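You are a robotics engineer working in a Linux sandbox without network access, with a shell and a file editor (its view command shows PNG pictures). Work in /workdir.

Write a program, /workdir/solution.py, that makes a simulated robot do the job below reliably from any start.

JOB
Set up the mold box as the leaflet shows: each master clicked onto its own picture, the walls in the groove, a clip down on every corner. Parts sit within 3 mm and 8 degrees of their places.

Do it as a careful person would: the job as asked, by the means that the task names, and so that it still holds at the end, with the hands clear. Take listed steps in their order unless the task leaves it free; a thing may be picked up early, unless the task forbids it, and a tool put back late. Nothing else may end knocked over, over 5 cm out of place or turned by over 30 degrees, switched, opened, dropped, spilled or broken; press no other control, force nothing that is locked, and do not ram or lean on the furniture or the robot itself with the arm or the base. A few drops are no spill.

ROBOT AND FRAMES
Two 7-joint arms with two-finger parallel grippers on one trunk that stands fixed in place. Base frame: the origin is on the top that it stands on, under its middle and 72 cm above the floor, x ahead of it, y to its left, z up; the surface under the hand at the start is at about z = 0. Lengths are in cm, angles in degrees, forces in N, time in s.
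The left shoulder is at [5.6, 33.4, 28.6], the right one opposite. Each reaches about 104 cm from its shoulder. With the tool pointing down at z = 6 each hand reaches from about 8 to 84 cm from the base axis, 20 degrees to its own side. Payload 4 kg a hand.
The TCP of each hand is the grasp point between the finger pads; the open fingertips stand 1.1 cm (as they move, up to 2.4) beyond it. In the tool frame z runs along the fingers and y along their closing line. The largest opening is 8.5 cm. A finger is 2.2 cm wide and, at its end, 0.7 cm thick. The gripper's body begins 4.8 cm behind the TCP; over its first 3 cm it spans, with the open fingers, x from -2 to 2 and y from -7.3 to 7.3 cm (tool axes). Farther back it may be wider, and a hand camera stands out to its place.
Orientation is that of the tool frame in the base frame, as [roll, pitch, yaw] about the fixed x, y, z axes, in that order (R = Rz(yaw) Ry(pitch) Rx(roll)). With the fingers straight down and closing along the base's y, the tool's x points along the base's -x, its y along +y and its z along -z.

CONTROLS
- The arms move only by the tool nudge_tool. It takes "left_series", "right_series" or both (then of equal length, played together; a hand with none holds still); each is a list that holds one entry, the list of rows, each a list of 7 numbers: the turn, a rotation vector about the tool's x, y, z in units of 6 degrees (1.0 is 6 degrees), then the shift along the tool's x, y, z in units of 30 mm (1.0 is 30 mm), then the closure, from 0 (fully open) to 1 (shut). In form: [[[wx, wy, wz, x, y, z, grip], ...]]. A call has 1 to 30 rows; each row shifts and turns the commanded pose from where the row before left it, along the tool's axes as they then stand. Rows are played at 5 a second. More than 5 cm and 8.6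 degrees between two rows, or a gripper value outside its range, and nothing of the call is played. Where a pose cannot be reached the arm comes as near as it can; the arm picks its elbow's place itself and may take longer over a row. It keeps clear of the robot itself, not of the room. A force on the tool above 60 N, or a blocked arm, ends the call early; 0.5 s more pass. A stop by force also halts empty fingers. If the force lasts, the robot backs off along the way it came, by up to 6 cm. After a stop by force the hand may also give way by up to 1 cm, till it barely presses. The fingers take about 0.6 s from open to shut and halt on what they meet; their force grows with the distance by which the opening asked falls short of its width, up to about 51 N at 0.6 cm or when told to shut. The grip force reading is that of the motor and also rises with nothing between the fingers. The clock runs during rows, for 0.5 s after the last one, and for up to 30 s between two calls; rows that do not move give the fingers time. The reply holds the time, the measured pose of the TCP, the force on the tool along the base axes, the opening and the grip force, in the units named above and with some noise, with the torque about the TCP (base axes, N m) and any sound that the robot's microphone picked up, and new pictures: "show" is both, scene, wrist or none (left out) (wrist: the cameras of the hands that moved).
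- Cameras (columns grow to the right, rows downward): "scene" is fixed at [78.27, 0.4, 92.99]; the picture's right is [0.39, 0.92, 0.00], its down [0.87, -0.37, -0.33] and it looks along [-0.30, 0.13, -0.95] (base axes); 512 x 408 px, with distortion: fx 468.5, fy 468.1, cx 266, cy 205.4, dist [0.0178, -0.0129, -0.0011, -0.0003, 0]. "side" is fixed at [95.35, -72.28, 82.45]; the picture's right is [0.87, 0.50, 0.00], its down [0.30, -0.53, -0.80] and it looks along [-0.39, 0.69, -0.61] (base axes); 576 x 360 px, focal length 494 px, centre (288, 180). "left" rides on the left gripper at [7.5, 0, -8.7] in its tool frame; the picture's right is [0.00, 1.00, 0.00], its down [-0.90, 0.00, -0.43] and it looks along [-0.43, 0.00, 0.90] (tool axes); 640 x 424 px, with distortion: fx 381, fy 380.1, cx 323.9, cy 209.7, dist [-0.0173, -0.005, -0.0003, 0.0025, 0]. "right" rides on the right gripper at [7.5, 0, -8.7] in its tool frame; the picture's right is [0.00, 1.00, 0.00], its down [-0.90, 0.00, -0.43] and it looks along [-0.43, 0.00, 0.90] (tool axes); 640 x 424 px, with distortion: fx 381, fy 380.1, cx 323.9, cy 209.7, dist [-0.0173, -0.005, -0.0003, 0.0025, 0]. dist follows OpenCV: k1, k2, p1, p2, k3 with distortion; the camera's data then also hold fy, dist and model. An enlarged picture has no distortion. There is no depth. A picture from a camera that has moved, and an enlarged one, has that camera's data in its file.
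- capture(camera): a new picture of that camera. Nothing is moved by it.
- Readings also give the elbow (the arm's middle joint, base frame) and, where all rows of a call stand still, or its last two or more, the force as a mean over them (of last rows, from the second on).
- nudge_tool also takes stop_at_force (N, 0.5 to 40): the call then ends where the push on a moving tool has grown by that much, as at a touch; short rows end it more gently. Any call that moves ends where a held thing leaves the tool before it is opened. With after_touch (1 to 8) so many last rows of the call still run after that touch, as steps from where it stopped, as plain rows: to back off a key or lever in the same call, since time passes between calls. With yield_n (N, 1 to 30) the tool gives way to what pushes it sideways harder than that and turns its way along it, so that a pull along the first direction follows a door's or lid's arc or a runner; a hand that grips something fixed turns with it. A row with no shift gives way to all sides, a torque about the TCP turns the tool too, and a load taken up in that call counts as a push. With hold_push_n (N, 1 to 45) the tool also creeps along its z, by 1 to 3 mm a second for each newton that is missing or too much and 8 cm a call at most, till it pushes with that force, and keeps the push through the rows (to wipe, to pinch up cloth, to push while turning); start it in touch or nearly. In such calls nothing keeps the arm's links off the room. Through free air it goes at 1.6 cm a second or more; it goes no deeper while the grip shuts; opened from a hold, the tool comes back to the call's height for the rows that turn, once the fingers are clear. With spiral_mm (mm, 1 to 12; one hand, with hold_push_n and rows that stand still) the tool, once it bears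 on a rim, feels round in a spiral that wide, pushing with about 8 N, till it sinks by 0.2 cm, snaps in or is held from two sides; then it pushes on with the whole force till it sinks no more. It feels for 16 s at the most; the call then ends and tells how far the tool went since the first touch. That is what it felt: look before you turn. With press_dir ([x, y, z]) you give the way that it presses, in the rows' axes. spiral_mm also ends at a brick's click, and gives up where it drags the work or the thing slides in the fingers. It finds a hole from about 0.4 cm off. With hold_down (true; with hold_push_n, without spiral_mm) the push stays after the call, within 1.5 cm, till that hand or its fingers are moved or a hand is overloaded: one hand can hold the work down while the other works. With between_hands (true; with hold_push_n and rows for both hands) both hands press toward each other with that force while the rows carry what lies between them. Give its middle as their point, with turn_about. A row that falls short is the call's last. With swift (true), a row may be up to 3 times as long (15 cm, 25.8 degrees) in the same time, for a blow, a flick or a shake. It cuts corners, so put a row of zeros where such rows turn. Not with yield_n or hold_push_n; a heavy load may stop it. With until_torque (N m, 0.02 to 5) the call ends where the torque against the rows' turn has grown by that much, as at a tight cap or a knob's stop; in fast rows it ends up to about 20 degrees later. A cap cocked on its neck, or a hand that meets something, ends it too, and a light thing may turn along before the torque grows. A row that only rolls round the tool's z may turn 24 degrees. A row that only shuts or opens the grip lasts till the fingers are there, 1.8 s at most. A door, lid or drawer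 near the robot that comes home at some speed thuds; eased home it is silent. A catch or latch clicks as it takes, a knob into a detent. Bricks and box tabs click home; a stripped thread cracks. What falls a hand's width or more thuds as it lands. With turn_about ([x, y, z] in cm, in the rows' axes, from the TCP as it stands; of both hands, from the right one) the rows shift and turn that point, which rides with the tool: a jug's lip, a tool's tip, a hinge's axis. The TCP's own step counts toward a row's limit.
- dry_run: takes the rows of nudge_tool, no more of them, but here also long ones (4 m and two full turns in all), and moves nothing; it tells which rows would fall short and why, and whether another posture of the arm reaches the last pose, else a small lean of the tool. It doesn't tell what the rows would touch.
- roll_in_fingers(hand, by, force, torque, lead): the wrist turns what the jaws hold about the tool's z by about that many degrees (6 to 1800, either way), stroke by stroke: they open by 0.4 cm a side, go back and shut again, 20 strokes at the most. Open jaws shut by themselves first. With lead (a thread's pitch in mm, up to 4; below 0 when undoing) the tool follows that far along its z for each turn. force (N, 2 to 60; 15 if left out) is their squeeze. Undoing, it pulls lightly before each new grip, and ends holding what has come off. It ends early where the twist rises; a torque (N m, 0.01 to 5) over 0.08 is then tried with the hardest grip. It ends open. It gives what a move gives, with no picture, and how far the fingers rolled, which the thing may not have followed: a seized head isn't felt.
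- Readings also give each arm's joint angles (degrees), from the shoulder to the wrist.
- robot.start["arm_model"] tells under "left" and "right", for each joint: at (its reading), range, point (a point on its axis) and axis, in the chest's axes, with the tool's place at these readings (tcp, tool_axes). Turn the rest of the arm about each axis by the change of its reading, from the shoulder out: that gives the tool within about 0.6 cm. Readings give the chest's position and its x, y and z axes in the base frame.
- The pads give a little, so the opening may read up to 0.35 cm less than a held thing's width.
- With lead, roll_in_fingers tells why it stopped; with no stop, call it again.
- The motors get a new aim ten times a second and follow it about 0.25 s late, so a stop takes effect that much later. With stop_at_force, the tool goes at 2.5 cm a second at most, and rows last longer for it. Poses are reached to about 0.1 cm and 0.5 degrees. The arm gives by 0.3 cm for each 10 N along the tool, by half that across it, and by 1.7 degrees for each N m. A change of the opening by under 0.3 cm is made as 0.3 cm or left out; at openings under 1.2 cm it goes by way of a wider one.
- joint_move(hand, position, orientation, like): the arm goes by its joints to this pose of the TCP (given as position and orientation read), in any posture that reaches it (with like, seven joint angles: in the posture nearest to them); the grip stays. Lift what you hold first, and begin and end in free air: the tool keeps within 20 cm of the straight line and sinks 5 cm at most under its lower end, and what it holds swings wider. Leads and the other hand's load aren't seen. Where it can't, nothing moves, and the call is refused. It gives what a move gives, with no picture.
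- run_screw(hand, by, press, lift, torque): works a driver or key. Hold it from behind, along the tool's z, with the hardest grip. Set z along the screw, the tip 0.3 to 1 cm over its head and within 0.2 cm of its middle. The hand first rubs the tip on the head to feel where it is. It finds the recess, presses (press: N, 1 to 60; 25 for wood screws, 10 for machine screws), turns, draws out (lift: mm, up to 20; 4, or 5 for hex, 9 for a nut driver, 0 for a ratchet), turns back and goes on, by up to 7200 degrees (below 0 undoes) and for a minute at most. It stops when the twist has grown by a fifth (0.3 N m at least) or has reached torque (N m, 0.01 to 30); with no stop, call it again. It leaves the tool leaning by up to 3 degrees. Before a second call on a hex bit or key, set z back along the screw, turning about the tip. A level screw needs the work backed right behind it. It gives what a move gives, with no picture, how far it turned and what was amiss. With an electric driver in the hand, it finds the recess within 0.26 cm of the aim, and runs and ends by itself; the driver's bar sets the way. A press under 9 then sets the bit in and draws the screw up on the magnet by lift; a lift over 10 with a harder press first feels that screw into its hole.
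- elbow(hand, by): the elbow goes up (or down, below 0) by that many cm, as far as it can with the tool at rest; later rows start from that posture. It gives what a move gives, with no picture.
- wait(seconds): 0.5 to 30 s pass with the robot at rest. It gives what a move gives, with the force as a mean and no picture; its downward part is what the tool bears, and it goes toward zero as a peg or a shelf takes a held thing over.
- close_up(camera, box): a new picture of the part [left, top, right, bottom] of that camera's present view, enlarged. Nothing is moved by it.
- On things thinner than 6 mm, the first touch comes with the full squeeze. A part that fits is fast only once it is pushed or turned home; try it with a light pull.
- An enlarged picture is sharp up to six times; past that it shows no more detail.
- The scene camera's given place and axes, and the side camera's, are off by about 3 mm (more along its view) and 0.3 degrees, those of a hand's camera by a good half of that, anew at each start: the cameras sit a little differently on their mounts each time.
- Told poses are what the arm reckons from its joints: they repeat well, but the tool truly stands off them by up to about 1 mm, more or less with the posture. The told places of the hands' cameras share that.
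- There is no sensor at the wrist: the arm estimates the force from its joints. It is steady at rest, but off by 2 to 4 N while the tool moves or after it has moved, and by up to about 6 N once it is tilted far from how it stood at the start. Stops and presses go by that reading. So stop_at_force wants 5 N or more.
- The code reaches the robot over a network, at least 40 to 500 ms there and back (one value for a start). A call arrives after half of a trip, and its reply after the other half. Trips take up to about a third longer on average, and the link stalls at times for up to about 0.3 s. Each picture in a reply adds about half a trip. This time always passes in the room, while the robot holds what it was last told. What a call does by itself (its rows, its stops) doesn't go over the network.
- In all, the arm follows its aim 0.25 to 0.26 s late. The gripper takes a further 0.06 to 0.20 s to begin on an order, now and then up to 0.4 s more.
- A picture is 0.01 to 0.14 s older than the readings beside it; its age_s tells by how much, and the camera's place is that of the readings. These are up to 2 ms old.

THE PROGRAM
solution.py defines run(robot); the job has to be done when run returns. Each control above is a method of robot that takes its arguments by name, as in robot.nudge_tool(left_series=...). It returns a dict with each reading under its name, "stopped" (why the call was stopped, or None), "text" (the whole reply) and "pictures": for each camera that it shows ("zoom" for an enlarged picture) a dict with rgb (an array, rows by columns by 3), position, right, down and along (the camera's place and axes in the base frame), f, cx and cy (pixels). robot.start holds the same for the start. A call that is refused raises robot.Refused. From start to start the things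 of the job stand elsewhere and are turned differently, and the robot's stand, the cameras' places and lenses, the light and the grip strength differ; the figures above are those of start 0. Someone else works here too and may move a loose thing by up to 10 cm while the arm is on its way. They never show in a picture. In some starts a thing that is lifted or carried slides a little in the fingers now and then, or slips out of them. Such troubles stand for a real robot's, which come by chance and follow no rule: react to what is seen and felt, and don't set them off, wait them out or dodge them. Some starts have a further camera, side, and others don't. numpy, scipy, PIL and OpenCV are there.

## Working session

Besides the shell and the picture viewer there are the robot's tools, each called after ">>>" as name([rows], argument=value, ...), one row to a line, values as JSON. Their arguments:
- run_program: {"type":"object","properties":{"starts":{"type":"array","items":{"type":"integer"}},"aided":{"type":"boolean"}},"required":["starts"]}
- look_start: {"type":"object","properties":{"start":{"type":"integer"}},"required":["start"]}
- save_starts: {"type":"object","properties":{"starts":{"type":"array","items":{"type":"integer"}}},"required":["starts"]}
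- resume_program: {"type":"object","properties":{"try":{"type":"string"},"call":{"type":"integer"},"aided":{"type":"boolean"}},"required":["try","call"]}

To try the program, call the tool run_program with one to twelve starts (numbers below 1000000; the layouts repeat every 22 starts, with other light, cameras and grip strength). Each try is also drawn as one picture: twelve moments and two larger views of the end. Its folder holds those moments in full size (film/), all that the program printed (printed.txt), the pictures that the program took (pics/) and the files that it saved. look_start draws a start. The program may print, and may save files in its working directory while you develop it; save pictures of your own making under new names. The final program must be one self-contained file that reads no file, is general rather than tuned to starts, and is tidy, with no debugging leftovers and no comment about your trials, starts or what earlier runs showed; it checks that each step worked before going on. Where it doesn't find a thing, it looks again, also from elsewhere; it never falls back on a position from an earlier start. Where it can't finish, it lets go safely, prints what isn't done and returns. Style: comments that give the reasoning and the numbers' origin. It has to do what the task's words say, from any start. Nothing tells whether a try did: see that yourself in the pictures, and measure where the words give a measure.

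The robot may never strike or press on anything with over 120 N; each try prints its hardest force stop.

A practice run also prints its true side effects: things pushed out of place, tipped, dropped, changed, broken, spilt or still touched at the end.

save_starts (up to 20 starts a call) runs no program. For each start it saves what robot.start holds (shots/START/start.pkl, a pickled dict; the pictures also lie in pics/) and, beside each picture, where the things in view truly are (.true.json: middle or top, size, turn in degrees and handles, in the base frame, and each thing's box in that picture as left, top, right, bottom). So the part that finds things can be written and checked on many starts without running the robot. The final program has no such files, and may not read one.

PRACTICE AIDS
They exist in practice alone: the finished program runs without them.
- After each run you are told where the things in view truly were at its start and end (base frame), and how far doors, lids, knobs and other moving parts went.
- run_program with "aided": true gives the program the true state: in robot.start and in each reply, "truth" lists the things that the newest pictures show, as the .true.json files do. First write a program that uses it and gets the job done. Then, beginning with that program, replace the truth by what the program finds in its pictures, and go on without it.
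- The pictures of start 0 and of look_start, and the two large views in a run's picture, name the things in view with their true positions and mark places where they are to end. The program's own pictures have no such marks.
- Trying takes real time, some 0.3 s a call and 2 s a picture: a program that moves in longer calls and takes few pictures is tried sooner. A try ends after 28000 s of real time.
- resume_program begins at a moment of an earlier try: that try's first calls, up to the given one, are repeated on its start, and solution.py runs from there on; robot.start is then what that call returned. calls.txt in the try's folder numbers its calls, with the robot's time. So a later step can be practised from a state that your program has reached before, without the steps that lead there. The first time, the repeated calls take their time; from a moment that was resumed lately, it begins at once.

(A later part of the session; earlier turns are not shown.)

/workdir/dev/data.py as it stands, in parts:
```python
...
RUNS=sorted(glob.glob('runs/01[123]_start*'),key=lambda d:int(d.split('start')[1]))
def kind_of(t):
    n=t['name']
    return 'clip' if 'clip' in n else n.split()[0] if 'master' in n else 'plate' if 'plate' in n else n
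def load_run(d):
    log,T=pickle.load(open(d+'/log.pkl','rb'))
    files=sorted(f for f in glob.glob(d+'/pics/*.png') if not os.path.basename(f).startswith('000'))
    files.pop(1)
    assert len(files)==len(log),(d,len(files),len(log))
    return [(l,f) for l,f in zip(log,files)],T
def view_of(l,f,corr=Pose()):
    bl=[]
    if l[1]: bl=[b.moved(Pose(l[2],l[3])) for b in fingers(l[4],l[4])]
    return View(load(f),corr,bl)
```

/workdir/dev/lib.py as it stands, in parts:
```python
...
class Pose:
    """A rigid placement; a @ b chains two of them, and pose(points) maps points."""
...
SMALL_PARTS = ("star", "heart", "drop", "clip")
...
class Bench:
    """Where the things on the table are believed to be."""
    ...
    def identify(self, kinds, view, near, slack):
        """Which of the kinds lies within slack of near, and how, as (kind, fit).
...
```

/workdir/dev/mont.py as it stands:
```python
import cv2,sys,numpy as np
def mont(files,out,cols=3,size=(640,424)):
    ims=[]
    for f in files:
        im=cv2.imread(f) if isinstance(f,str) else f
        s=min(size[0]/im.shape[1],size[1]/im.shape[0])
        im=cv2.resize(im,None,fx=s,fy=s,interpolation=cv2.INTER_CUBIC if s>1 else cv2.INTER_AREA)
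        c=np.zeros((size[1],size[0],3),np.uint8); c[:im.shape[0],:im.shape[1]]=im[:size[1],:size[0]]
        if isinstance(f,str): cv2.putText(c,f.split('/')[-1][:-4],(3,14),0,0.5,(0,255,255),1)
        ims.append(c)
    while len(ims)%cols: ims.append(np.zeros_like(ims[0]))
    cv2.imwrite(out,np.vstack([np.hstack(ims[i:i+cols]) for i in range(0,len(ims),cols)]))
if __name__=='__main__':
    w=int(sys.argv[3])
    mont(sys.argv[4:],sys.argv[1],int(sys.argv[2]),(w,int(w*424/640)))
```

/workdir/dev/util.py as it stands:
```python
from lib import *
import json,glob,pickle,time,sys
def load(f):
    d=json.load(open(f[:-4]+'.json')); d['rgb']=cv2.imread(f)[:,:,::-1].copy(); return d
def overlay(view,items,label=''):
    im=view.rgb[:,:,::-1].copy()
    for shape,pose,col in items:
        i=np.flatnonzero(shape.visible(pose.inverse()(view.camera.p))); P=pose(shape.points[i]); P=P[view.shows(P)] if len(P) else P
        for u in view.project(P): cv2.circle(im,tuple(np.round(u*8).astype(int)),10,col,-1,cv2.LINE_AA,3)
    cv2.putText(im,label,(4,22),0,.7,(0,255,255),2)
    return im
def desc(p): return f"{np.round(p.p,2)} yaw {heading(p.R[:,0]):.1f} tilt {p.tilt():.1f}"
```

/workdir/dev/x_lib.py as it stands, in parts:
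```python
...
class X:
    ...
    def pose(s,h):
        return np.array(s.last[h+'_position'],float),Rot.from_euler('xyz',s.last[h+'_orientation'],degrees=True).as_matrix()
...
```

```bash
cd /workdir && grep -n -i "drop\|SETBACK" runs/021_start6/log.txt | cut -c1-220 | head -70
```

```text
16:#36 65s spot scene [45.3  2.6  2. ] (drop, (0.73), 14, <45.18 2.62 3.62|58.6 -141.2 -27.5>, TRUE [18.2, -8.4, 1.6] y-123.0 t0) [o014]
23:#43 65s spot scene [42.8 25.5  2. ] (drop, (0.58), 13, <43.45 25.95 1.11|-34.8 -60.2 -26.8>, TRUE [18.2, -8.4, 1.6] y-123.0 t0) [o021]
24:#44 65s spot scene [36.2  1.   2. ] (drop, (0.6), 11, <36.28 0.73 3.64|115.6 -38.7 83.2>, TRUE [18.2, -8.4, 1.6] y-123.0 t0) [o022]
27:#47 65s spot scene [32.9 16.   2. ] (drop, (0.36), 8, <34.25 14.72 2.30|57.8 98.8 -19.5>, TRUE [18.2, -8.4, 1.6] y-123.0 t0) [o025]
28:#48 65s spot scene [34.5 -1.2  2. ] (drop, (0.58), 11, <35.73 0.17 3.68|-21.5 -70.7 -49.7>, TRUE [18.2, -8.4, 1.6] y-123.0 t0) [o026]
30:#50 65s spot scene [29.2 17.2  2. ] (drop, (0.56), 12, <28.47 18.89 1.47|85.7 -32.3 -32.3>, TRUE [18.2, -8.4, 1.6] y-123.0 t0) [o028]
33:#54 65s spot side [45.4  2.7  2. ] (drop, (0.69), 14, <44.67 2.21 3.57|-35.9 88.4 51.6>, TRUE [18.2, -8.4, 1.6] y-123.0 t0) [o031]
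36:#57 65s spot side [ 47.7 -14.1   2. ] (drop, (0.69), 7, <47.43 -13.47 2.47|84.9 35.2 35.2>, TRUE [18.2, -8.4, 1.6] y-123.0 t0) [o034]
38:#59 65s spot side [34.8 -0.8  2. ] (drop, (0.62), 13, <35.09 -0.33 3.49|-86.7 26.3 99.4>, TRUE [18.2, -8.4, 1.6] y-123.0 t0) [o036]
40:#61 65s spot side [36.9  1.3  2. ] (drop, (0.54), 13, <37.07 1.55 3.47|-88.9 31.9 95.5>, TRUE [18.2, -8.4, 1.6] y-123.0 t0) [o038]
50:#73 199s spot right [52.9 20.4  2. ] (drop, (0.74), 13, <51.74 19.18 3.81|-28.9 41.8 19.7>, TRUE [18.2, -8.4, 1.6] y-123.0 t0) [o048]
51:#74 199s spot right [45.3  2.6  2. ] (drop, (0.46), 15, <44.90 2.44 2.95|67.7 -166.8 -0.0>, TRUE [18.2, -8.4, 1.6] y-123.0 t0) [o049]
52:#75 199s spot right [70.2 15.4  2. ] (drop, (0.52), 13, <68.72 13.45 1.98|21.0 -145.2 30.0>, TRUE [18.2, -8.4, 1.6] y-123.0 t0) [o050]
53:#76 199s spot right [61.7 23.2  2. ] (drop, (0.53), 13, <60.58 21.52 2.03|33.4 -141.2 25.1>, TRUE [18.2, -8.4, 1.6] y-123.0 t0) [o051]
58:#81 199s spot right [39.4 -2.2  2. ] (drop, (0.56), 12, <39.02 -3.89 3.48|-34.6 85.1 34.6>, TRUE [18.2, -8.4, 1.6] y-123.0 t0) [o056]
60:#83 199s spot right [71.4 10.   2. ] (drop, (0.53), 11, <71.31 9.52 1.95|-16.7 20.7 165.1>, TRUE [18.2, -8.4, 1.6] y-123.0 t0) [o058]
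61:#84 199s spot right [43.7  8.   2. ] (drop, (0.77), 8, <45.03 6.45 3.66|-76.2 -37.9 -122.5>, TRUE [18.2, -8.4, 1.6] y-123.0 t0) [o059]
62:#86 252s plan drop left 1.29 grip <1.50 0.06 1.50|-0.0 -135.0 -0.0> 3.07 twists 215 83 leans 23 25 
63:#89 260s sight left drop ((0.76), 1, <46.78 7.66 4.45|-24.7 133.6 35.0>, <-0.15 0.37 2.23|83.1 -11.7 -127.9>) TRUE [18.2, -8.4, 1.6] y-123.0 t0 [o060]
85:#272 368s plan drop right 0.78 grip <-1.50 0.06 -1.50|68.9 -0.0 166.3> 3.07 twists 170 170 leans 18 18 
86:#275 375s sight right drop ((0.65), 1, <47.00 6.55 3.40|90.7 27.2 -105.3>, <0.71 -1.35 0.21|166.7 -46.3 45.8>) TRUE [18.2, -8.4, 1.6] y-122.0 t0 [o071]
87:#275 375s SETBACK the drop isnt where it was [(8.52, ), (4.96, )] 
99:#290 383s spot scene [45.4  3.1  2. ] (drop, (0.62), 14, <45.48 3.04 2.95|69.6 -166.0 -0.0>, TRUE [18.2, -8.4, 1.6] y-122.0 t0) [o083]
100:#291 383s spot scene [ 29.  -14.4   2. ] (drop, (0.48), 8, <30.00 -15.33 2.44|111.8 -1.2 63.3>, TRUE [18.2, -8.4, 1.6] y-122.0 t0) [o084]
101:#292 383s spot scene [ 30.  -13.3   2. ] (drop, (0.43), 8, <30.60 -14.74 2.47|110.7 3.8 60.0>, TRUE [18.2, -8.4, 1.6] y-122.0 t0) [o085]
104:#295 383s spot scene [37.3 20.8  2. ] (drop, (0.46), 12, <35.30 21.67 1.07|14.8 125.8 -49.4>, TRUE [18.2, -8.4, 1.6] y-122.0 t0) [o088]
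107:#298 383s spot scene [36.8  1.5  2. ] (drop, (0.62), 11, <36.30 0.98 3.68|116.0 -31.5 79.5>, TRUE [18.2, -8.4, 1.6] y-122.0 t0) [o091]
108:#299 383s spot scene [34.6 -0.6  2. ] (drop, (0.57), 11, <35.94 0.61 3.73|115.8 -23.4 75.5>, TRUE [18.2, -8.4, 1.6] y-122.0 t0) [o092]
109:#300 383s spot scene [43.7  8.4  2. ] (drop, (0.63), 13, <42.86 7.53 3.59|-27.8 -71.3 -38.7>, TRUE [18.2, -8.4, 1.6] y-122.0 t0) [o093]
111:#302 383s spot scene [29.2 17.2  2. ] (drop, (0.57), 12, <28.46 18.90 1.47|85.7 -32.3 -32.3>, TRUE [18.2, -8.4, 1.6] y-122.0 t0) [o095]
112:#303 383s spot scene [41.2 -7.2  2. ] (drop, (0.55), 13, <42.49 -7.32 3.48|-101.2 41.4 101.2>, TRUE [18.2, -8.4, 1.6] y-122.0 t0) [o096]
113:#304 383s spot scene [24.9 13.7  2. ] (drop, (0.74), 8, <23.50 15.21 1.22|-33.8 -61.9 -56.5>, TRUE [18.2, -8.4, 1.6] y-122.0 t0) [o097]
114:#306 383s spot side [53.  19.9  2. ] (drop, (0.82), 6, <52.10 20.28 2.10|122.5 116.2 -59.6>, TRUE [18.2, -8.4, 1.6] y-122.0 t0) [o098]
140:#357 549s sight left drop ((0.47), 1, <52.11 20.25 2.47|-71.7 -98.2 113.1>, <-0.20 -0.14 -0.28|39.2 -28.1 -20.1>) TRUE [18.2, -8.4, 1.6] y-123.0 t0 [o110]
141:#357 549s SETBACK the drop isnt where it was [(8.52, ), (0.0, )] 
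152:#371 556s spot scene [45.3  2.9  2. ] (drop, (0.61), 14, <45.44 3.02 2.95|-69.4 166.1 0.0>, TRUE [18.2, -8.4, 1.6] y-123.0 t0) [o121]
154:#373 556s spot scene [ 29.  -14.4   2. ] (drop, (0.48), 8, <30.00 -15.33 2.44|111.8 -1.4 63.5>, TRUE [18.2, -8.4, 1.6] y-123.0 t0) [o123]
156:#375 556s spot scene [37.3 20.8  2. ] (drop, (0.44), 8, <35.59 21.90 1.30|123.4 -37.2 70.9>, TRUE [18.2, -8.4, 1.6] y-123.0 t0) [o125]
163:#382 556s spot scene [29.2 17.2  2. ] (drop, (0.56), 12, <28.47 18.89 1.47|85.7 -32.3 -32.3>, TRUE [18.2, -8.4, 1.6] y-123.0 t0) [o132]
164:#383 556s spot scene [41.4 -7.3  2. ] (drop, (0.55), 13, <42.44 -7.34 3.48|-100.7 41.9 100.7>, TRUE [18.2, -8.4, 1.6] y-123.0 t0) [o133]
165:#384 556s spot scene [36.6  1.7  2. ] (drop, (0.62), 11, <36.45 1.16 3.68|116.0 -33.0 80.2>, TRUE [18.2, -8.4, 1.6] y-123.0 t0) [o134]
166:#385 556s spot scene [24.9 13.7  2. ] (drop, (0.74), 8, <23.14 15.29 1.31|-65.1 52.6 117.0>, TRUE [18.2, -8.4, 1.6] y-123.0 t0) [o135]
169:#389 556s spot side [45.8  3.1  2. ] (drop, (0.68), 14, <44.86 2.64 3.57|-35.7 88.3 51.9>, TRUE [18.2, -8.4, 1.6] y-123.0 t0) [o138]
170:#390 556s spot side [ 29.5 -13.9   2. ] (drop, (0.48), 8, <30.85 -14.25 2.16|111.1 -44.6 92.7>, TRUE [18.2, -8.4, 1.6] y-123.0 t0) [o139]
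171:#391 556s spot side [48.3 15.5  2. ] (drop, (0.6), 10, <47.05 15.40 2.36|-5.5 52.2 91.5>, TRUE [18.2, -8.4, 1.6] y-123.0 t0) [o140]
173:#393 556s spot side [34.8 -0.4  2. ] (drop, (0.62), 13, <34.43 -0.86 3.86|2.7 -84.8 -81.8>, TRUE [18.2, -8.4, 1.6] y-123.0 t0) [o142]
174:#394 556s spot side [24.9 -8.6  2. ] (drop, (0.36), 9, <26.73 -7.78 2.68|-49.8 127.6 -88.3>, TRUE [18.2, -8.4, 1.6] y-123.0 t0) [o143]
177:#397 556s spot side [43.8  8.6  2. ] (drop, (0.57), 9, <40.65 5.41 3.66|-21.7 -71.7 -45.5>, TRUE [18.2, -8.4, 1.6] y-123.0 t0) [o146]
181:#401 556s spot side [50.9 30.1  2. ] (drop, (0.45), 8, <51.46 29.90 2.14|67.3 -126.9 14.4>, TRUE [18.2, -8.4, 1.6] y-123.0 t0) [o150]
182:#402 556s spot side [50.6  1.8  2. ] (drop, (0.63), 13, <49.15 -0.52 3.72|-0.4 -94.4 -73.7>, TRUE [18.2, -8.4, 1.6] y-123.0 t0) [o151]
186:#406 556s spot side [38.4  3.8  2. ] (drop, (0.61), 11, <39.05 3.87 3.51|-85.0 25.1 104.4>, TRUE [18.2, -8.4, 1.6] y-123.0 t0) [o155]
188:#410 676s spot right [53.  20.2  2. ] (drop, (0.76), 7, <52.21 20.44 2.55|-64.8 -136.8 63.4>, TRUE [18.2, -8.4, 1.6] y-123.0 t0) [o157]
189:#410 676s SETBACK no drop can be taken [(8.52, ), (0.0, )] 
199:#422 715s sight scene drop None TRUE [18.2, -8.4, 1.6] y-123.0 t0 [o167]
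201:#425 715s spot scene [45.3  2.9  2. ] (drop, (0.61), 14, <45.44 3.02 2.95|69.4 -166.1 0.0>, TRUE [18.2, -8.4, 1.6] y-123.0 t0) [o169]
202:#426 715s spot scene [ 29.  -14.4   2. ] (drop, (0.48), 8, <30.00 -15.33 2.45|111.5 0.2 62.4>, TRUE [18.2, -8.4, 1.6] y-123.0 t0) [o170]
205:#429 715s spot scene [37.1 20.6  2. ] (drop, (0.44), 13, <35.21 21.60 1.06|25.3 122.1 -42.7>, TRUE [18.2, -8.4, 1.6] y-123.0 t0) [o173]
210:#434 715s spot scene [34.6 -0.6  2. ] (drop, (0.59), 11, <36.03 0.73 3.70|-19.0 -71.7 -53.3>, TRUE [18.2, -8.4, 1.6] y-123.0 t0) [o178]
212:#436 715s spot scene [29.2 17.2  2. ] (drop, (0.56), 12, <28.47 18.89 1.47|85.7 -32.3 -32.3>, TRUE [18.2, -8.4, 1.6] y-123.0 t0) [o180]
213:#437 715s spot scene [36.8  1.5  2. ] (drop, (0.62), 11, <36.75 1.46 3.65|115.8 -37.3 82.2>, TRUE [18.2, -8.4, 1.6] y-123.0 t0) [o181]
214:#438 715s spot scene [41.4 -7.3  2. ] (drop, (0.55), 13, <42.44 -7.34 3.48|-100.8 41.9 100.8>, TRUE [18.2, -8.4, 1.6] y-123.0 t0) [o182]
215:#439 715s spot scene [24.9 13.7  2. ] (drop, (0.69), 13, <23.37 15.32 1.37|-64.9 63.2 122.9>, TRUE [18.2, -8.4, 1.6] y-123.0 t0) [o183]
218:#443 715s spot side [45.8  3.1  2. ] (drop, (0.68), 14, <44.86 2.64 3.57|-35.7 88.3 52.0>, TRUE [18.2, -8.4, 1.6] y-123.0 t0) [o186]
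219:#444 715s spot side [ 29.5 -13.9   2. ] (drop, (0.47), 8, <30.85 -14.25 2.16|111.0 -45.0 93.0>, TRUE [18.2, -8.4, 1.6] y-123.0 t0) [o187]
222:#447 715s spot side [34.8 -0.4  2. ] (drop, (0.63), 13, <34.43 -0.86 3.84|-3.5 -83.4 -74.7>, TRUE [18.2, -8.4, 1.6] y-123.0 t0) [o190]
226:#451 715s spot side [43.8  8.6  2. ] (drop, (0.57), 9, <40.67 5.43 3.66|-21.5 -71.8 -45.8>, TRUE [18.2, -8.4, 1.6] y-123.0 t0) [o194]
230:#455 715s spot side [50.9 30.1  2. ] (drop, (0.44), 8, <51.42 30.10 2.05|44.3 -138.2 22.5>, TRUE [18.2, -8.4, 1.6] y-123.0 t0) [o198]
231:#456 715s spot side [50.6  1.8  2. ] (drop, (0.64), 13, <49.14 -0.54 3.75|3.7 -95.3 -77.3>, TRUE [18.2, -8.4, 1.6] y-123.0 t0) [o199]
234:#459 715s spot side [38.4  3.8  2. ] (drop, (0.55), 13, <39.05 3.79 3.46|-88.1 29.1 92.9>, TRUE [18.2, -8.4, 1.6] y-123.0 t0) [o202]
235:#460 715s spot side [57.5 20.4  2. ] (drop, (0.61), 11, <60.22 21.35 1.96|135.4 97.8 -50.4>, TRUE [18.2, -8.4, 1.6] y-123.0 t0) [o203]
```

```bash
cd /workdir && grep -n -i "drop\|SETBACK\|out of" runs/021_start4/log.txt | cut -c1-220 | head -70
```

```text
16:#36 66s spot scene [50.4 13.9  2. ] (drop, (0.65), 16, <50.31 13.81 3.71|104.6 -105.0 -27.1>, TRUE [39.9, -9.0, 1.6] y88.0 t0) [o014]
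22:#42 66s spot scene [26.2 48.9  2. ] (drop, (0.61), 7, <24.52 49.13 1.46|-62.9 -9.9 71.7>, TRUE [39.9, -9.0, 1.6] y88.0 t0) [o020]
24:#44 66s spot scene [26.1 -3.3  2. ] (drop, (0.4), 11, <24.82 -2.41 0.55|-0.0 -0.0 -33.7>, TRUE [39.9, -9.0, 1.6] y88.0 t0) [o022]
25:#45 66s spot scene [45.4  6.6  2. ] (drop, (0.64), 13, <45.49 6.54 3.79|91.5 -27.4 -120.0>, TRUE [39.9, -9.0, 1.6] y88.0 t0) [o023]
33:#54 66s spot side [50.4 14.1  2. ] (drop, (0.65), 14, <50.62 12.91 3.77|-73.5 74.8 122.7>, TRUE [39.9, -9.0, 1.6] y88.0 t0) [o031]
34:#55 66s spot side [40.1 -8.9  2. ] (drop, (0.52), 7, <40.61 -9.72 2.47|35.8 105.7 105.7>, TRUE [39.9, -9.0, 1.6] y88.0 t0) [o032]
36:#57 66s spot side [43.6 24.9  2. ] (drop, (0.51), 7, <43.05 24.15 2.24|-39.6 -13.9 -35.7>, TRUE [39.9, -9.0, 1.6] y88.0 t0) [o034]
39:#60 66s spot side [64.1  4.1  2. ] (drop, (0.57), 13, <64.25 5.93 2.50|-8.0 119.1 124.9>, TRUE [39.9, -9.0, 1.6] y88.0 t0) [o037]
40:#61 66s spot side [26.9 20.9  2. ] (drop, (0.8), 12, <26.30 20.11 1.09|-163.5 13.7 -64.5>, TRUE [39.9, -9.0, 1.6] y88.0 t0) [o038]
79:#143 358s sight right drop ((0.7), 1, <24.84 19.88 0.78|10.3 7.9 148.4>, <-1.22 0.43 -0.77|-22.7 128.3 -26.3>) TRUE [39.9, -9.0, 1.6] y88.0 t0 [o056]
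80:#143 358s SETBACK no drop can be taken [(0.0, ), (8.53, )] 
90:#155 371s sight scene drop ((0.72), 1, <26.34 20.41 1.30|149.1 18.9 82.7>, <-0.95 -1.14 0.78|41.8 -105.3 12.8>) TRUE [39.9, -9.0, 1.6] y88.0 t0 [o066]
91:#157 414s sight right drop ((0.67), 1, <25.23 19.93 1.19|115.3 -7.5 -128.2>, <-0.78 0.31 -0.88|8.6 -154.1 3.9>) TRUE [39.9, -9.0, 1.6] y88.0 t0 [o067]
92:#157 414s SETBACK no drop can be taken [(0.0, ), (8.53, )] 
102:#169 451s sight scene drop ((0.71), 1, <26.37 20.48 1.35|143.8 28.6 79.6>, <-0.36 -0.48 -1.13|-20.2 153.2 -5.5>) TRUE [39.9, -9.0, 1.6] y88.0 t0 [o077]
103:#172 495s sight right drop ((0.71), 1, <24.84 19.82 0.80|10.0 10.4 148.5>, <-1.45 0.13 -1.00|-47.7 102.1 -8.4>) TRUE [39.9, -9.0, 1.6] y88.0 t0 [o078]
104:#172 495s SETBACK no drop can be taken [(0.0, ), (8.53, )] 
114:#184 509s sight scene drop ((0.71), 1, <26.35 20.42 1.31|21.2 120.2 10.5>, <-0.94 -1.18 0.80|128.3 8.6 -75.3>) TRUE [39.9, -9.0, 1.6] y88.0 t0 [o088]
115:#186 551s sight right drop ((0.7), 1, <24.85 19.84 0.81|10.0 10.5 148.6>, <0.95 -0.97 -1.00|-128.3 -8.4 75.2>) TRUE [39.9, -9.0, 1.6] y88.0 t0 [o089]
116:#186 551s SETBACK no drop can be taken [(0.0, ), (8.53, )] 
126:#198 564s sight scene drop ((0.72), 1, <26.35 20.41 1.30|148.5 20.1 82.3>, <-0.93 -1.16 0.78|41.3 -105.2 14.0>) TRUE [39.9, -9.0, 1.6] y88.0 t0 [o099]
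127:#200 607s sight right drop ((0.67), 1, <25.26 19.89 1.20|115.0 -8.1 -127.6>, <-0.78 0.34 -0.85|8.8 -154.0 4.3>) TRUE [39.9, -9.0, 1.6] y88.0 t0 [o100]
128:#200 607s SETBACK the drop isnt where it was [(0.0, ), (8.53, )] 
138:#213 616s spot scene [50.9 13.6  2. ] (drop, (0.65), 16, <50.74 13.69 3.70|105.1 -104.8 -26.2>, TRUE [39.9, -9.0, 1.6] y88.0 t0) [o110]
140:#215 616s spot scene [40.4 -8.9  2. ] (drop, (0.89), 12, <40.10 -8.89 1.55|-0.0 0.0 88.2>, TRUE [39.9, -9.0, 1.6] y88.0 t0) [o112]
141:#216 616s plan drop left 1.75 grip <0.00 -0.40 2.33|127.3 127.3 0.0> 2.16 twists 49 24 leans 0 0 
142:#219 640s sight left drop ((0.85), 1, <40.15 -9.10 1.55|0.0 0.0 88.0>, <-0.20 -0.06 -0.00|0.0 -0.0 -0.2>) TRUE [39.9, -9.0, 1.6] y88.0 t0 [o113]
144:#221 642s SETBACK the drop has moved [(4.03, ), (8.53, )] 
```

```bash
cd /workdir && ls runs/021_start6/pics | head -50; cat dev/m; ls dev; sed -n 1,62p runs/021_start6/log.txt | cut -c1-200
```

```text
000_left.json
000_left.png
000_right.json
000_right.png
000_scene.json
000_scene.png
000_side.json
000_side.png
007_scene.json
007_scene.png
008_zoom.json
008_zoom.png
009_scene.json
009_scene.png
011_zoom.json
011_zoom.png
014_zoom.json
014_zoom.png
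016_zoom.json
016_zoom.png
020_zoom.json
020_zoom.png
023_zoom.json
023_zoom.png
025_zoom.json
025_zoom.png
028_zoom.json
028_zoom.png
029_zoom.json
029_zoom.png
030_scene.json
030_scene.png
031_scene.json
031_scene.png
032_zoom.json
032_zoom.png
033_zoom.json
033_zoom.png
034_zoom.json
034_zoom.png
035_zoom.json
035_zoom.png
036_zoom.json
036_zoom.png
038_zoom.json
038_zoom.png
039_zoom.json
039_zoom.png
041_zoom.json
041_zoom.png
#!/bin/bash
# m cols width run:o1,o2 run:o3
cd /workdir; c=$1; w=$2; shift 2; f=""
for a in "$@"; do r=$(ls -d runs/${a%%:*}); for n in $(echo ${a##*:} | tr , ' '); do f="$f $(printf '%s/o%03d.jpg' $r $((10#$n)))"; done; done
python dev/mont.py view/a.png $c $w $f
both
build.sh
c1.py
c2.py
c3.py
cal7.pkl
data.py
debug.py
e1.py
e2.py
e3.py
e4.py
e5.py
e6.py
ed.py
lib.py
looks.pkl
m
meas.py
meas2.py
meas3.py
mont.py
odd.py
p1.py
summ.py
summ2.py
t1.py
t10.py
t11.py
t2.py
t3.py
t4.py
t5.py
t6.py
t7.py
t8.py
t9.py
util.py
x_lib.py
#6 13s plate scene [(0.9), (0.9), (0.78)] 159 <0.04 -0.18 0.00|0.0 0.0 -3.2> [o001]
#13 30s calibrated <0.15 -0.14 -0.42|-0.0 0.1 0.0> <42.48 -0.02 2.40|0.0 0.0 45.1> 0.9785602871329132 
#20 54s calibrated <-0.14 -0.09 -0.14|-0.0 -0.1 0.0> <42.38 0.10 2.40|0.0 0.0 45.0> 0.9509077869401631 
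#22 65s plate scene [(0.55), (0.91), (0.78)] 159 <-0.08 0.67 0.00|0.0 0.0 -0.2> [o002]
#23 65s plate side [(0.95)] 139 <0.00 -0.25 0.00|0.0 0.0 -0.0> [o003]
#26 65s spot scene [24.2 -8.9  3.4] (long wall, (0.74), 67, <24.42 -8.74 3.40|-0.0 0.0 44.9>, TRUE [24.4, -8.8, 3.4] y45.0 t0) [o004]
#27 65s spot scene [ 28.9 -13.9   3.4] (long wall, (0.72), 67, <29.39 -13.68 3.40|-0.0 0.0 44.9>, TRUE [29.3, -13.8, 3.4] y45.0 t0) [o005]
#28 65s spot scene [53.7 20.6  3.4] (short wall, (0.69), 44, <54.06 20.20 3.40|-0.0 -0.0 135.1>, TRUE [54.1, 20.2, 3.4] y135.0 t0) [o006]
#29 65s spot scene [48.3 15.9  3.4] (short wall, (0.56), 35, <49.11 15.25 3.40|0.0 -0.0 133.3>, TRUE [49.1, 15.2, 3.4] y135.0 t0) [o007]
#30 65s spot scene [27.6  5.4  2. ] (clip, (0.79), 23, <27.78 5.33 1.80|-0.0 -0.0 -7.0>, TRUE [27.9, 5.2, 1.8] y-7.0 t0) [o008]
#31 65s spot scene [55.5 14.2  2. ] (clip, (0.88), 19, <55.53 14.19 1.80|-0.0 -0.0 124.5>, TRUE [55.6, 14.1, 1.8] y-56.0 t0) [o009]
#32 65s spot scene [53.6  5.9  2. ] (clip, (0.79), 21, <53.75 5.80 1.80|-0.0 -0.0 7.7>, TRUE [53.8, 5.7, 1.8] y-172.0 t0) [o010]
#33 65s spot scene [39.8 19.   2. ] (star, (0.98), 16, <39.66 19.19 1.55|0.0 0.0 -13.1>, TRUE [39.9, 19.1, 1.6] y-85.0 t0) [o011]
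#34 65s spot scene [67.4 16.9  2. ] (clip, (0.84), 22, <67.60 16.94 1.80|0.0 -0.0 -116.8>, TRUE [67.7, 16.9, 1.8] y-117.0 t0) [o012]
#35 65s spot scene [42.2  0.3  2. ] (star, (0.58), 19, <42.70 0.03 2.95|179.5 13.6 0.0>, TRUE [39.9, 19.1, 1.6] y-85.0 t0) [o013]
#36 65s spot scene [45.3  2.6  2. ] (drop, (0.73), 14, <45.18 2.62 3.62|58.6 -141.2 -27.5>, TRUE [18.2, -8.4, 1.6] y-123.0 t0) [o014]
#37 65s spot scene [ 29.  -14.4   2. ] (heart, (0.52), 10, <29.87 -15.43 2.36|114.4 -24.5 77.8>, TRUE [50.2, -14.8, 1.0] y-1.0 t35) [o015]
#38 65s spot scene [ 30.2 -13.2   2. ] (heart, (0.43), 8, <30.96 -14.47 2.74|108.5 -74.8 102.8>, TRUE [50.2, -14.8, 1.0] y-1.0 t35) [o016]
#39 65s spot scene [39.4 -2.2  2. ] (heart, (0.6), 16, <40.09 -2.54 2.95|69.1 -166.2 0.0>, TRUE [50.2, -14.8, 1.0] y-1.0 t35) [o017]
#40 65s spot scene [ 48.4 -13.    2. ] (heart, (0.66), 10, <48.40 -12.77 2.42|-92.5 51.4 114.7>, TRUE [50.2, -14.8, 1.0] y-1.0 t35) [o018]
#41 65s spot scene [56.  -5.8  2. ] (clip, (0.55), 19, <56.02 -6.16 2.19|17.5 22.4 134.3>, TRUE [53.8, 5.7, 1.8] y-172.0 t0) [o019]
#42 65s spot scene [ 50.5 -14.4   2. ] (heart, (0.97), 14, <50.14 -14.64 1.04|23.3 26.5 -6.9>, TRUE [50.2, -14.8, 1.0] y-1.0 t35) [o020]
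#43 65s spot scene [42.8 25.5  2. ] (drop, (0.58), 13, <43.45 25.95 1.11|-34.8 -60.2 -26.8>, TRUE [18.2, -8.4, 1.6] y-123.0 t0) [o021]
#44 65s spot scene [36.2  1.   2. ] (drop, (0.6), 11, <36.28 0.73 3.64|115.6 -38.7 83.2>, TRUE [18.2, -8.4, 1.6] y-123.0 t0) [o022]
#45 65s spot scene [11.5  2.   2. ] (star, (0.62), 18, <10.35 2.80 1.50|-97.5 -71.0 -84.2>, TRUE [39.9, 19.1, 1.6] y-85.0 t0) [o023]
#46 65s spot scene [43.5  7.9  2. ] (heart, (0.64), 13, <42.90 7.08 4.16|-44.2 -60.4 -13.2>, TRUE [50.2, -14.8, 1.0] y-1.0 t35) [o024]
#47 65s spot scene [32.9 16.   2. ] (drop, (0.36), 8, <34.25 14.72 2.30|57.8 98.8 -19.5>, TRUE [18.2, -8.4, 1.6] y-123.0 t0) [o025]
#48 65s spot scene [34.5 -1.2  2. ] (drop, (0.58), 11, <35.73 0.17 3.68|-21.5 -70.7 -49.7>, TRUE [18.2, -8.4, 1.6] y-123.0 t0) [o026]
#49 65s spot scene [27.6 16.   2. ] (heart, (0.69), 13, <25.77 17.28 1.71|3.7 -73.7 31.7>, TRUE [50.2, -14.8, 1.0] y-1.0 t35) [o027]
#50 65s spot scene [29.2 17.2  2. ] (drop, (0.56), 12, <28.47 18.89 1.47|85.7 -32.3 -32.3>, TRUE [18.2, -8.4, 1.6] y-123.0 t0) [o028]
#52 65s spot side [53.  19.9  2. ] (heart, (0.84), 6, <51.85 19.85 2.49|-44.5 -5.3 -98.9>, TRUE [50.2, -14.8, 1.0] y-1.0 t35) [o029]
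#53 65s spot side [42.6  0.3  2. ] (star, (0.5), 19, <41.85 -0.74 2.95|153.4 -94.2 0.0>, TRUE [39.9, 19.1, 1.6] y-85.0 t0) [o030]
#54 65s spot side [45.4  2.7  2. ] (drop, (0.69), 14, <44.67 2.21 3.57|-35.9 88.4 51.6>, TRUE [18.2, -8.4, 1.6] y-123.0 t0) [o031]
#55 65s spot side [ 29.5 -13.9   2. ] None [o032]
#56 65s spot side [48.4 15.3  2. ] (heart, (0.55), 14, <47.14 15.16 2.42|-53.2 -28.6 -128.5>, TRUE [50.2, -14.8, 1.0] y-1.0 t35) [o033]
#57 65s spot side [ 47.7 -14.1   2. ] (drop, (0.69), 7, <47.43 -13.47 2.47|84.9 35.2 35.2>, TRUE [18.2, -8.4, 1.6] y-123.0 t0) [o034]
#58 65s spot side [39.6 -2.   2. ] (heart, (0.57), 15, <39.35 -3.16 3.83|49.0 -69.0 37.4>, TRUE [50.2, -14.8, 1.0] y-1.0 t35) [o035]
#59 65s spot side [34.8 -0.8  2. ] (drop, (0.62), 13, <35.09 -0.33 3.49|-86.7 26.3 99.4>, TRUE [18.2, -8.4, 1.6] y-123.0 t0) [o036]
#60 65s spot side [24.9 -8.6  2. ] None [o037]
#61 65s spot side [36.9  1.3  2. ] (drop, (0.54), 13, <37.07 1.55 3.47|-88.9 31.9 95.5>, TRUE [18.2, -8.4, 1.6] y-123.0 t0) [o038]
#62 65s spot side [43.8  8.2  2. ] (heart, (0.51), 13, <41.36 5.62 3.98|-78.4 -17.9 43.7>, TRUE [50.2, -14.8, 1.0] y-1.0 t35) [o039]
#63 65s spot side [71.4  9.6  2. ] (heart, (0.62), 14, <70.95 9.85 2.33|-93.1 -139.5 49.8>, TRUE [50.2, -14.8, 1.0] y-1.0 t35) [o040]
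#64 65s spot side [ 51.8 -10.4   2. ] (clip, (0.5), 29, <52.05 -10.25 2.30|101.0 -41.5 101.0>, TRUE [53.8, 5.7, 1.8] y-172.0 t0) [o041]
#65 65s spot side [41.4 -7.3  2. ] (clip, (0.56), 23, <40.37 -8.45 3.20|-0.0 0.0 -135.0>, TRUE [27.9, 5.2, 1.8] y-7.0 t0) [o042]
#66 65s spot side [55.1 -6.6  2. ] (clip, (0.54), 20, <54.88 -7.08 1.80|-0.0 -0.0 45.0>, TRUE [53.8, 5.7, 1.8] y-172.0 t0) [o043]
#67 65s spot side [36.9 -3.3  2. ] (heart, (0.72), 9, <35.38 -5.54 3.32|-59.4 -16.1 -110.7>, TRUE [50.2, -14.8, 1.0] y-1.0 t35) [o044]
#70 199s spot right [53.9  5.9  2. ] (clip, (0.84), 23, <53.78 5.84 1.80|-0.0 0.0 -172.4>, TRUE [53.8, 5.7, 1.8] y-172.0 t0) [o045]
#71 199s spot right [55.7 14.4  2. ] (clip, (0.84), 24, <55.57 14.29 1.80|0.0 0.0 -55.6>, TRUE [55.6, 14.1, 1.8] y-56.0 t0) [o046]
#72 199s spot right [42.4  0.1  2. ] (star, (0.51), 18, <42.35 -0.11 2.95|-69.3 166.1 0.0>, TRUE [39.9, 19.1, 1.6] y-85.0 t0) [o047]
#73 199s spot right [52.9 20.4  2. ] (drop, (0.74), 13, <51.74 19.18 3.81|-28.9 41.8 19.7>, TRUE [18.2, -8.4, 1.6] y-123.0 t0) [o048]
#74 199s spot right [45.3  2.6  2. ] (drop, (0.46), 15, <44.90 2.44 2.95|67.7 -166.8 -0.0>, TRUE [18.2, -8.4, 1.6] y-123.0 t0) [o049]
#75 199s spot right [70.2 15.4  2. ] (drop, (0.52), 13, <68.72 13.45 1.98|21.0 -145.2 30.0>, TRUE [18.2, -8.4, 1.6] y-123.0 t0) [o050]
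#76 199s spot right [61.7 23.2  2. ] (drop, (0.53), 13, <60.58 21.52 2.03|33.4 -141.2 25.1>, TRUE [18.2, -8.4, 1.6] y-123.0 t0) [o051]
#77 199s spot right [40.1 17.6  2. ] (star, (0.98), 16, <39.71 19.25 1.55|-0.0 0.0 -157.1>, TRUE [39.9, 19.1, 1.6] y-85.0 t0) [o052]
#78 199s spot right [51.4 15.1  2. ] (star, (0.91), 4, <52.19 13.95 2.46|40.8 -92.7 -80.7>, TRUE [39.9, 19.1, 1.6] y-85.0 t0) [o053]
#79 199s spot right [56.8 20.4  2. ] (clip, (0.48), 14, <57.38 22.03 2.68|35.9 -42.1 -56.0>, TRUE [55.6, 14.1, 1.8] y-56.0 t0) [o054]
#80 199s spot right [53.2 23.6  2. ] (star, (0.99), 3, <51.86 23.54 2.57|-114.8 46.6 -123.7>, TRUE [39.9, 19.1, 1.6] y-85.0 t0) [o055]
#81 199s spot right [39.4 -2.2  2. ] (drop, (0.56), 12, <39.02 -3.89 3.48|-34.6 85.1 34.6>, TRUE [18.2, -8.4, 1.6] y-123.0 t0) [o056]
#82 199s spot right [ 49.8 -14.1   2. ] (heart, (0.97), 15, <50.15 -14.63 1.04|23.2 26.0 -6.8>, TRUE [50.2, -14.8, 1.0] y-1.0 t35) [o057]
#83 199s spot right [71.4 10.   2. ] (drop, (0.53), 11, <71.31 9.52 1.95|-16.7 20.7 165.1>, TRUE [18.2, -8.4, 1.6] y-123.0 t0) [o058]
#84 199s spot right [43.7  8.   2. ] (drop, (0.77), 8, <45.03 6.45 3.66|-76.2 -37.9 -122.5>, TRUE [18.2, -8.4, 1.6] y-123.0 t0) [o059]
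#86 252s plan drop left 1.29 grip <1.50 0.06 1.50|-0.0 -135.0 -0.0> 3.07 twists 215 83 leans 23 25 
```

View /workdir/runs/021_start6/film.png

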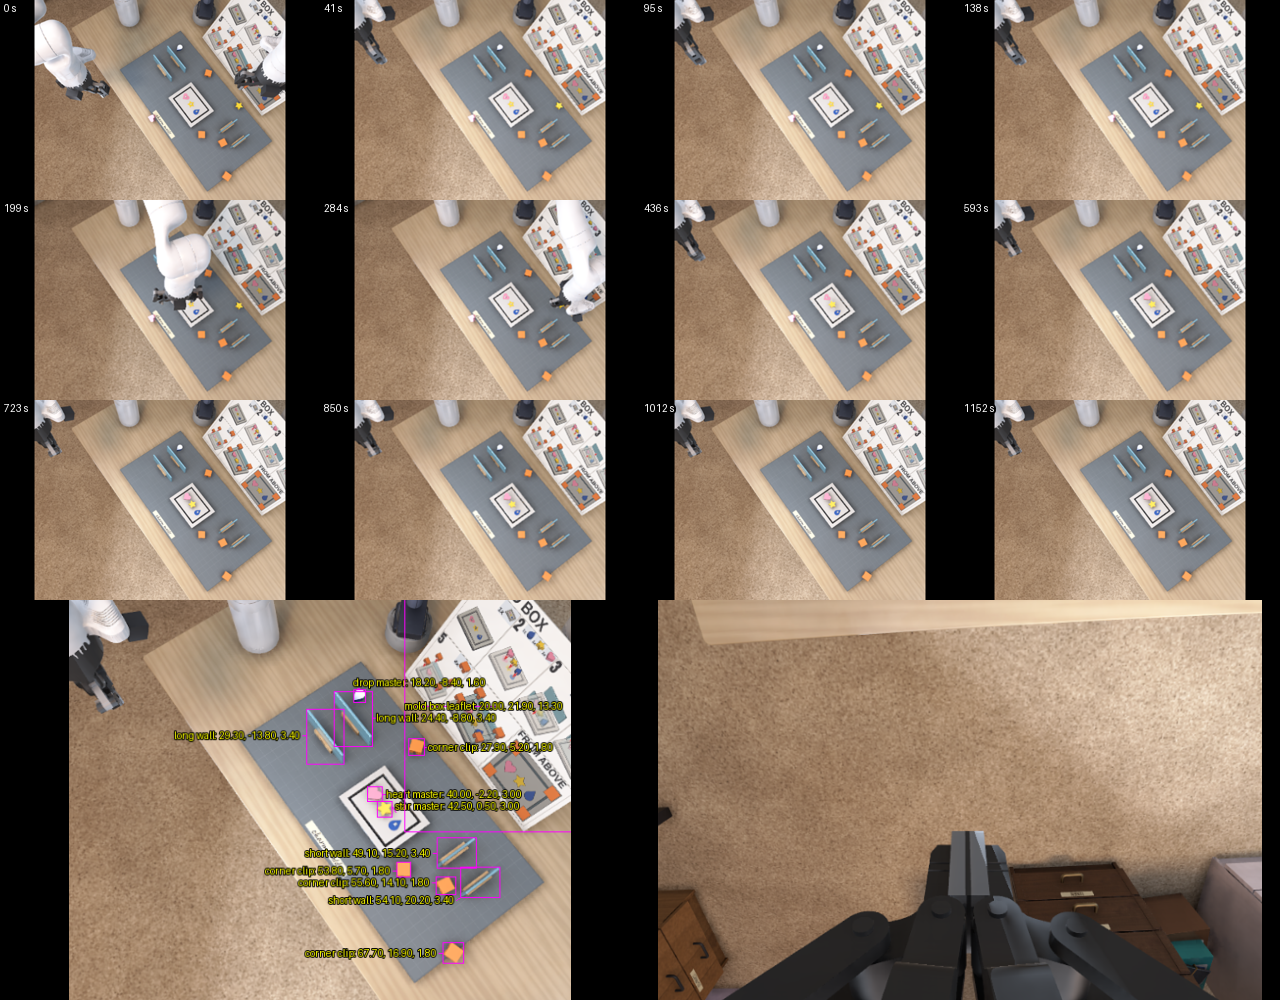

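```bash
cd /workdir && dev/m 4 320 021_start4:38,56,66,78,113,114 021_start6:59,60,98,110 021_start3:100,123 && sed -n 140,146p runs/021_start4/log.txt | cut -c1-220; cat dev/t10.py dev/data.py dev/both
```

```text
#215 616s spot scene [40.4 -8.9  2. ] (drop, (0.89), 12, <40.10 -8.89 1.55|-0.0 0.0 88.2>, TRUE [39.9, -9.0, 1.6] y88.0 t0) [o112]
#216 616s plan drop left 1.75 grip <0.00 -0.40 2.33|127.3 127.3 0.0> 2.16 twists 49 24 leans 0 0 
#219 640s sight left drop ((0.85), 1, <40.15 -9.10 1.55|0.0 0.0 88.0>, <-0.20 -0.06 -0.00|0.0 -0.0 -0.2>) TRUE [39.9, -9.0, 1.6] y88.0 t0 [o113]
#221 642s near 0.19 <40.13 -9.10 1.60|0.0 0.0 88.0> <0.00 0.02 0.05|0.0 0.0 0.0> [o114]
#221 642s SETBACK the drop has moved [(4.03, ), (8.53, )] 
from data import *
from mont import mont
def bench_of(d):
    L,T=load_run(d); B=Bench(); corr,B.plate,B.board,B.leaflet=[Pose(*x) for x in pickle.load(open(d+'/bench.pkl','rb'))]
    return B,corr,L,T
ims=[]
for d in ['runs/012_start42','runs/012_start51','runs/013_start59','runs/012_start46']:
    B,corr,L,T=bench_of(d)
    for l,f in L:
        if not isinstance(l[0],tuple) or not isinstance(l[0][1],dict): continue
        cam,t=l[0][0],l[0][1]; k=kind_of(t)
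        if 'wall' not in k or cam!='scene': continue
        v=view_of(l,f,corr); g=flat(*t['centre'][:2],3.4,t['yaw'])
        kk,fit=B.identify(WALLS,v,g.p+(.5,.5,0),4)
        if kk==k: continue
        image = v.smooth * B.white_balance(v)
        pane = np.clip(np.maximum(tealness(image) / 8, image.mean(2) / 25 - 5), 0, 1) - 0.35
        tf=best(B.fits(k,v,[g]))
        print(d,k,'got',round(fit.merit,1),round(v.summed(pane,fit.pose(SHAPES[kk].corners)),2),'true',round(tf.merit,1),round(tf.quality,2),round(v.summed(pane,tf.pose(SHAPES[k].corners)),2))
        for p in search(SHAPES[k],v,g.p+(.5,.5,0),4,8,[turn(y*Z) for y in range(0,180,3)]): print('   ',np.round(g.inverse()(p.p),2),round(heading(p.R[:,0])-t['yaw'])%180,end='')
        print()
        ims.append(np.dstack([(pane+.35)*255]*3).astype(np.uint8))
mont(ims,'view/a.png',5,(360,360))
from util import *
import os
RUNS=sorted(glob.glob('runs/01[123]_start*'),key=lambda d:int(d.split('start')[1]))
def kind_of(t):
    n=t['name']
    return 'clip' if 'clip' in n else n.split()[0] if 'master' in n else 'plate' if 'plate' in n else n
def load_run(d):
    log,T=pickle.load(open(d+'/log.pkl','rb'))
    files=sorted(f for f in glob.glob(d+'/pics/*.png') if not os.path.basename(f).startswith('000'))
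    files.pop(1)
    assert len(files)==len(log),(d,len(files),len(log))
    return [(l,f) for l,f in zip(log,files)],T
def view_of(l,f,corr=Pose()):
    bl=[]
    if l[1]: bl=[b.moved(Pose(l[2],l[3])) for b in fingers(l[4],l[4])]
    return View(load(f),corr,bl)
cd /workdir; export OMP_NUM_THREADS=1 OPENBLAS_NUM_THREADS=1 PYTHONPATH=dev:$PYTHONPATH
f=$1; shift; python dev/$f.py 0 "$@" > /tmp/a.txt 2>&1 & python dev/$f.py 1 "$@" > /tmp/b.txt 2>&1; wait; cat /tmp/a.txt /tmp/b.txt
```

View /workdir/view/a.png

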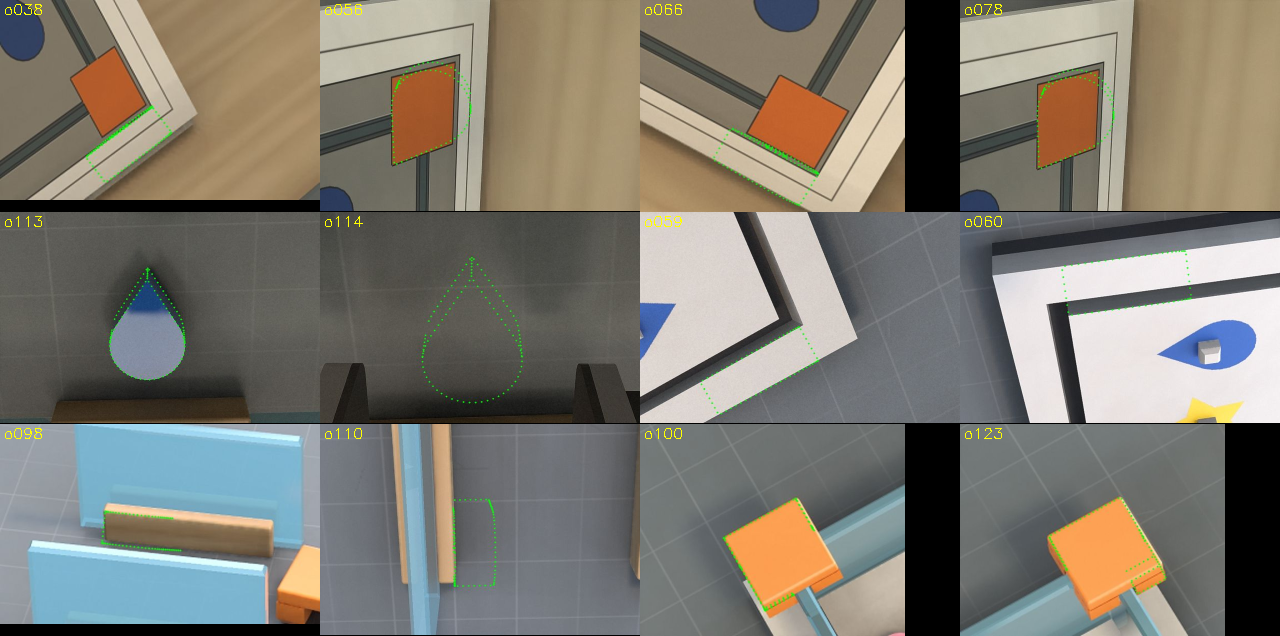

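```bash
cd /workdir && cat dev/t11.py dev/util.py dev/t9.py; ls runs; ls shots | head -3; ls shots/0 shots/0/pics
```

```text
from data import *
from mont import mont
import collections
rng=np.random.default_rng(0)
res=collections.defaultdict(list); ims=[]
for d in RUNS[int(sys.argv[1])::2]:
    L,T=load_run(d); B=Bench(); corr,B.plate,B.board,B.leaflet=[Pose(*x) for x in pickle.load(open(d+'/bench.pkl','rb'))]
    for l,f in L:
        if not isinstance(l[0],tuple) or not isinstance(l[0][1],dict): continue
        cam,t=l[0][0],l[0][1]; k=kind_of(t)
        if k!='clip' or cam!='scene': continue
        v=view_of(l,f,corr)
        near=v.on_level(v.project(np.array(t['centre'])),2.0)+np.append(rng.uniform(-1,1,2)*.6,0)
        kk,fit=B.identify(SMALL_PARTS,v,near,1.4)
        e=np.linalg.norm(fit.pose.p-t['centre']); dt=abs(fit.pose.tilt()-t['tilt']); ok=kk==k and e<.5 and dt<12
        res[k].append((ok,fit.quality,e))
        if not ok or fit.quality<.75: print(d,kk,round(fit.quality,2),round(e,2),round(fit.pose.tilt()),t['tilt']); ims.append(overlay(v,[(SHAPES[kk],fit.pose,(0,255,0))],d[-2:]))
for k,r in res.items():
    r=np.array(r); print(k,len(r),'ok',r[:,0].mean(),'q',np.round(np.percentile(r[:,1],[0,10,50]),2),'e',np.round(np.percentile(r[:,2],[50,90,100]),2))
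if ims: mont(ims,'view/%s.png'%'ab'[int(sys.argv[1])],6,(300,260))
from lib import *
import json,glob,pickle,time,sys
def load(f):
    d=json.load(open(f[:-4]+'.json')); d['rgb']=cv2.imread(f)[:,:,::-1].copy(); return d
def overlay(view,items,label=''):
    im=view.rgb[:,:,::-1].copy()
    for shape,pose,col in items:
        i=np.flatnonzero(shape.visible(pose.inverse()(view.camera.p))); P=pose(shape.points[i]); P=P[view.shows(P)] if len(P) else P
        for u in view.project(P): cv2.circle(im,tuple(np.round(u*8).astype(int)),10,col,-1,cv2.LINE_AA,3)
    cv2.putText(im,label,(4,22),0,.7,(0,255,255),2)
    return im
def desc(p): return f"{np.round(p.p,2)} yaw {heading(p.R[:,0]):.1f} tilt {p.tilt():.1f}"
from data import *
from mont import mont
import collections
def bench_of(d):
    L,T=load_run(d); B=Bench(); corr,B.plate,B.board,B.leaflet=[Pose(*x) for x in pickle.load(open(d+'/bench.pkl','rb'))]
    return B,corr,L,T
res=collections.defaultdict(list); ims=[]
for d in RUNS[int(sys.argv[1])::2]:
    B,corr,L,T=bench_of(d)
    for l,f in L:
        if not isinstance(l[0],tuple) or not isinstance(l[0][1],dict): continue
        cam,t=l[0][0],l[0][1]; k=kind_of(t)
        if 'wall' not in k or cam!='scene': continue
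        v=view_of(l,f,corr if cam=='scene' else Pose())
        g=flat(*t['centre'][:2],3.4,t['yaw'])
        kk,fit=B.identify(WALLS,v,g.p+(.5,.5,0),4)
        e=g.inverse()(fit.pose.p)
        res[cam,k].append((kk==k,fit.share,*e,fit.pose.tilt()))
        if kk!=k or abs(e).max()>.45 or fit.quality<.56: print(d,cam,k,kk,round(fit.quality,2),np.round(e,2),round(fit.pose.tilt())); ims.append(overlay(v,[(SHAPES[kk],fit.pose,(0,255,0))],d[-2:]))
for k,r in res.items():
    r=np.array(r); print(k,len(r),'ok',r[:,0].mean(),'q',np.round(np.percentile(r[:,1],[0,10,50]),2),'sd',np.round(r[:,2:5].std(0),2))
if ims: mont(ims,'view/%s.png'%'ab'[int(sys.argv[1])],4,(450,400))
003_start0
004_start1
005_start2
006_start2
007_start2
008_start2
009_start2
010_start40
010_start41
011_start40
011_start41
012_start42
012_start43
012_start44
012_start45
012_start46
012_start47
012_start48
012_start49
012_start50
012_start51
013_start52
013_start53
013_start54
013_start55
013_start56
013_start57
013_start58
013_start59
013_start60
013_start61
013_start65
014_start2
015_start0
015_start3
016_start3
016_start8
017_start3
017_start8
018_start2
018_start3
019_start5
019_start7
020_start13
020_start17
020_start4
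020_start6
021_start17
021_start3
021_start4
021_start6
0
1
10
shots/0:
pics
start.pkl

shots/0/pics:
000_left.json
000_left.png
000_left.true.json
000_right.json
000_right.png
000_right.true.json
000_scene.json
000_scene.png
000_scene.true.json
000_side.json
000_side.png
000_side.true.json
```

```bash
cd /workdir && cat > dev/t12.py <<'E'
from data import *
from mont import mont
import collections
rows=[]
for d in RUNS[int(sys.argv[1])::2]:
    L,T=load_run(d); B=Bench(); corr,B.plate,B.board,B.leaflet=[Pose(*x) for x in pickle.load(open(d+'/bench.pkl','rb'))]
    for l,f in L:
        if not isinstance(l[0],tuple) or not isinstance(l[0][1],dict): continue
        cam,t=l[0][0],l[0][1]; k=kind_of(t)
        if k not in SMALL_PARTS: continue
        v=view_of(l,f,corr if cam=='scene' else Pose())
        near=np.array(t['centre'])
        kk,fit=B.identify([k],v,near,1.2)
        if not fit: print('none',d,cam,k); continue
        rows.append((d,f,cam,k,fit.pose.p,fit.pose.R,fit.quality,fit.length,np.linalg.norm(fit.pose.p-near),v.camera.p,v.camera.R))
pickle.dump(rows,open('dev/fits%s.pkl'%sys.argv[1],'wb'))
print(len(rows))
E
time dev/both t12
```

```text
168
154
real	1m50.507s
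user	3m22.197s
sys	0m4.344s
```

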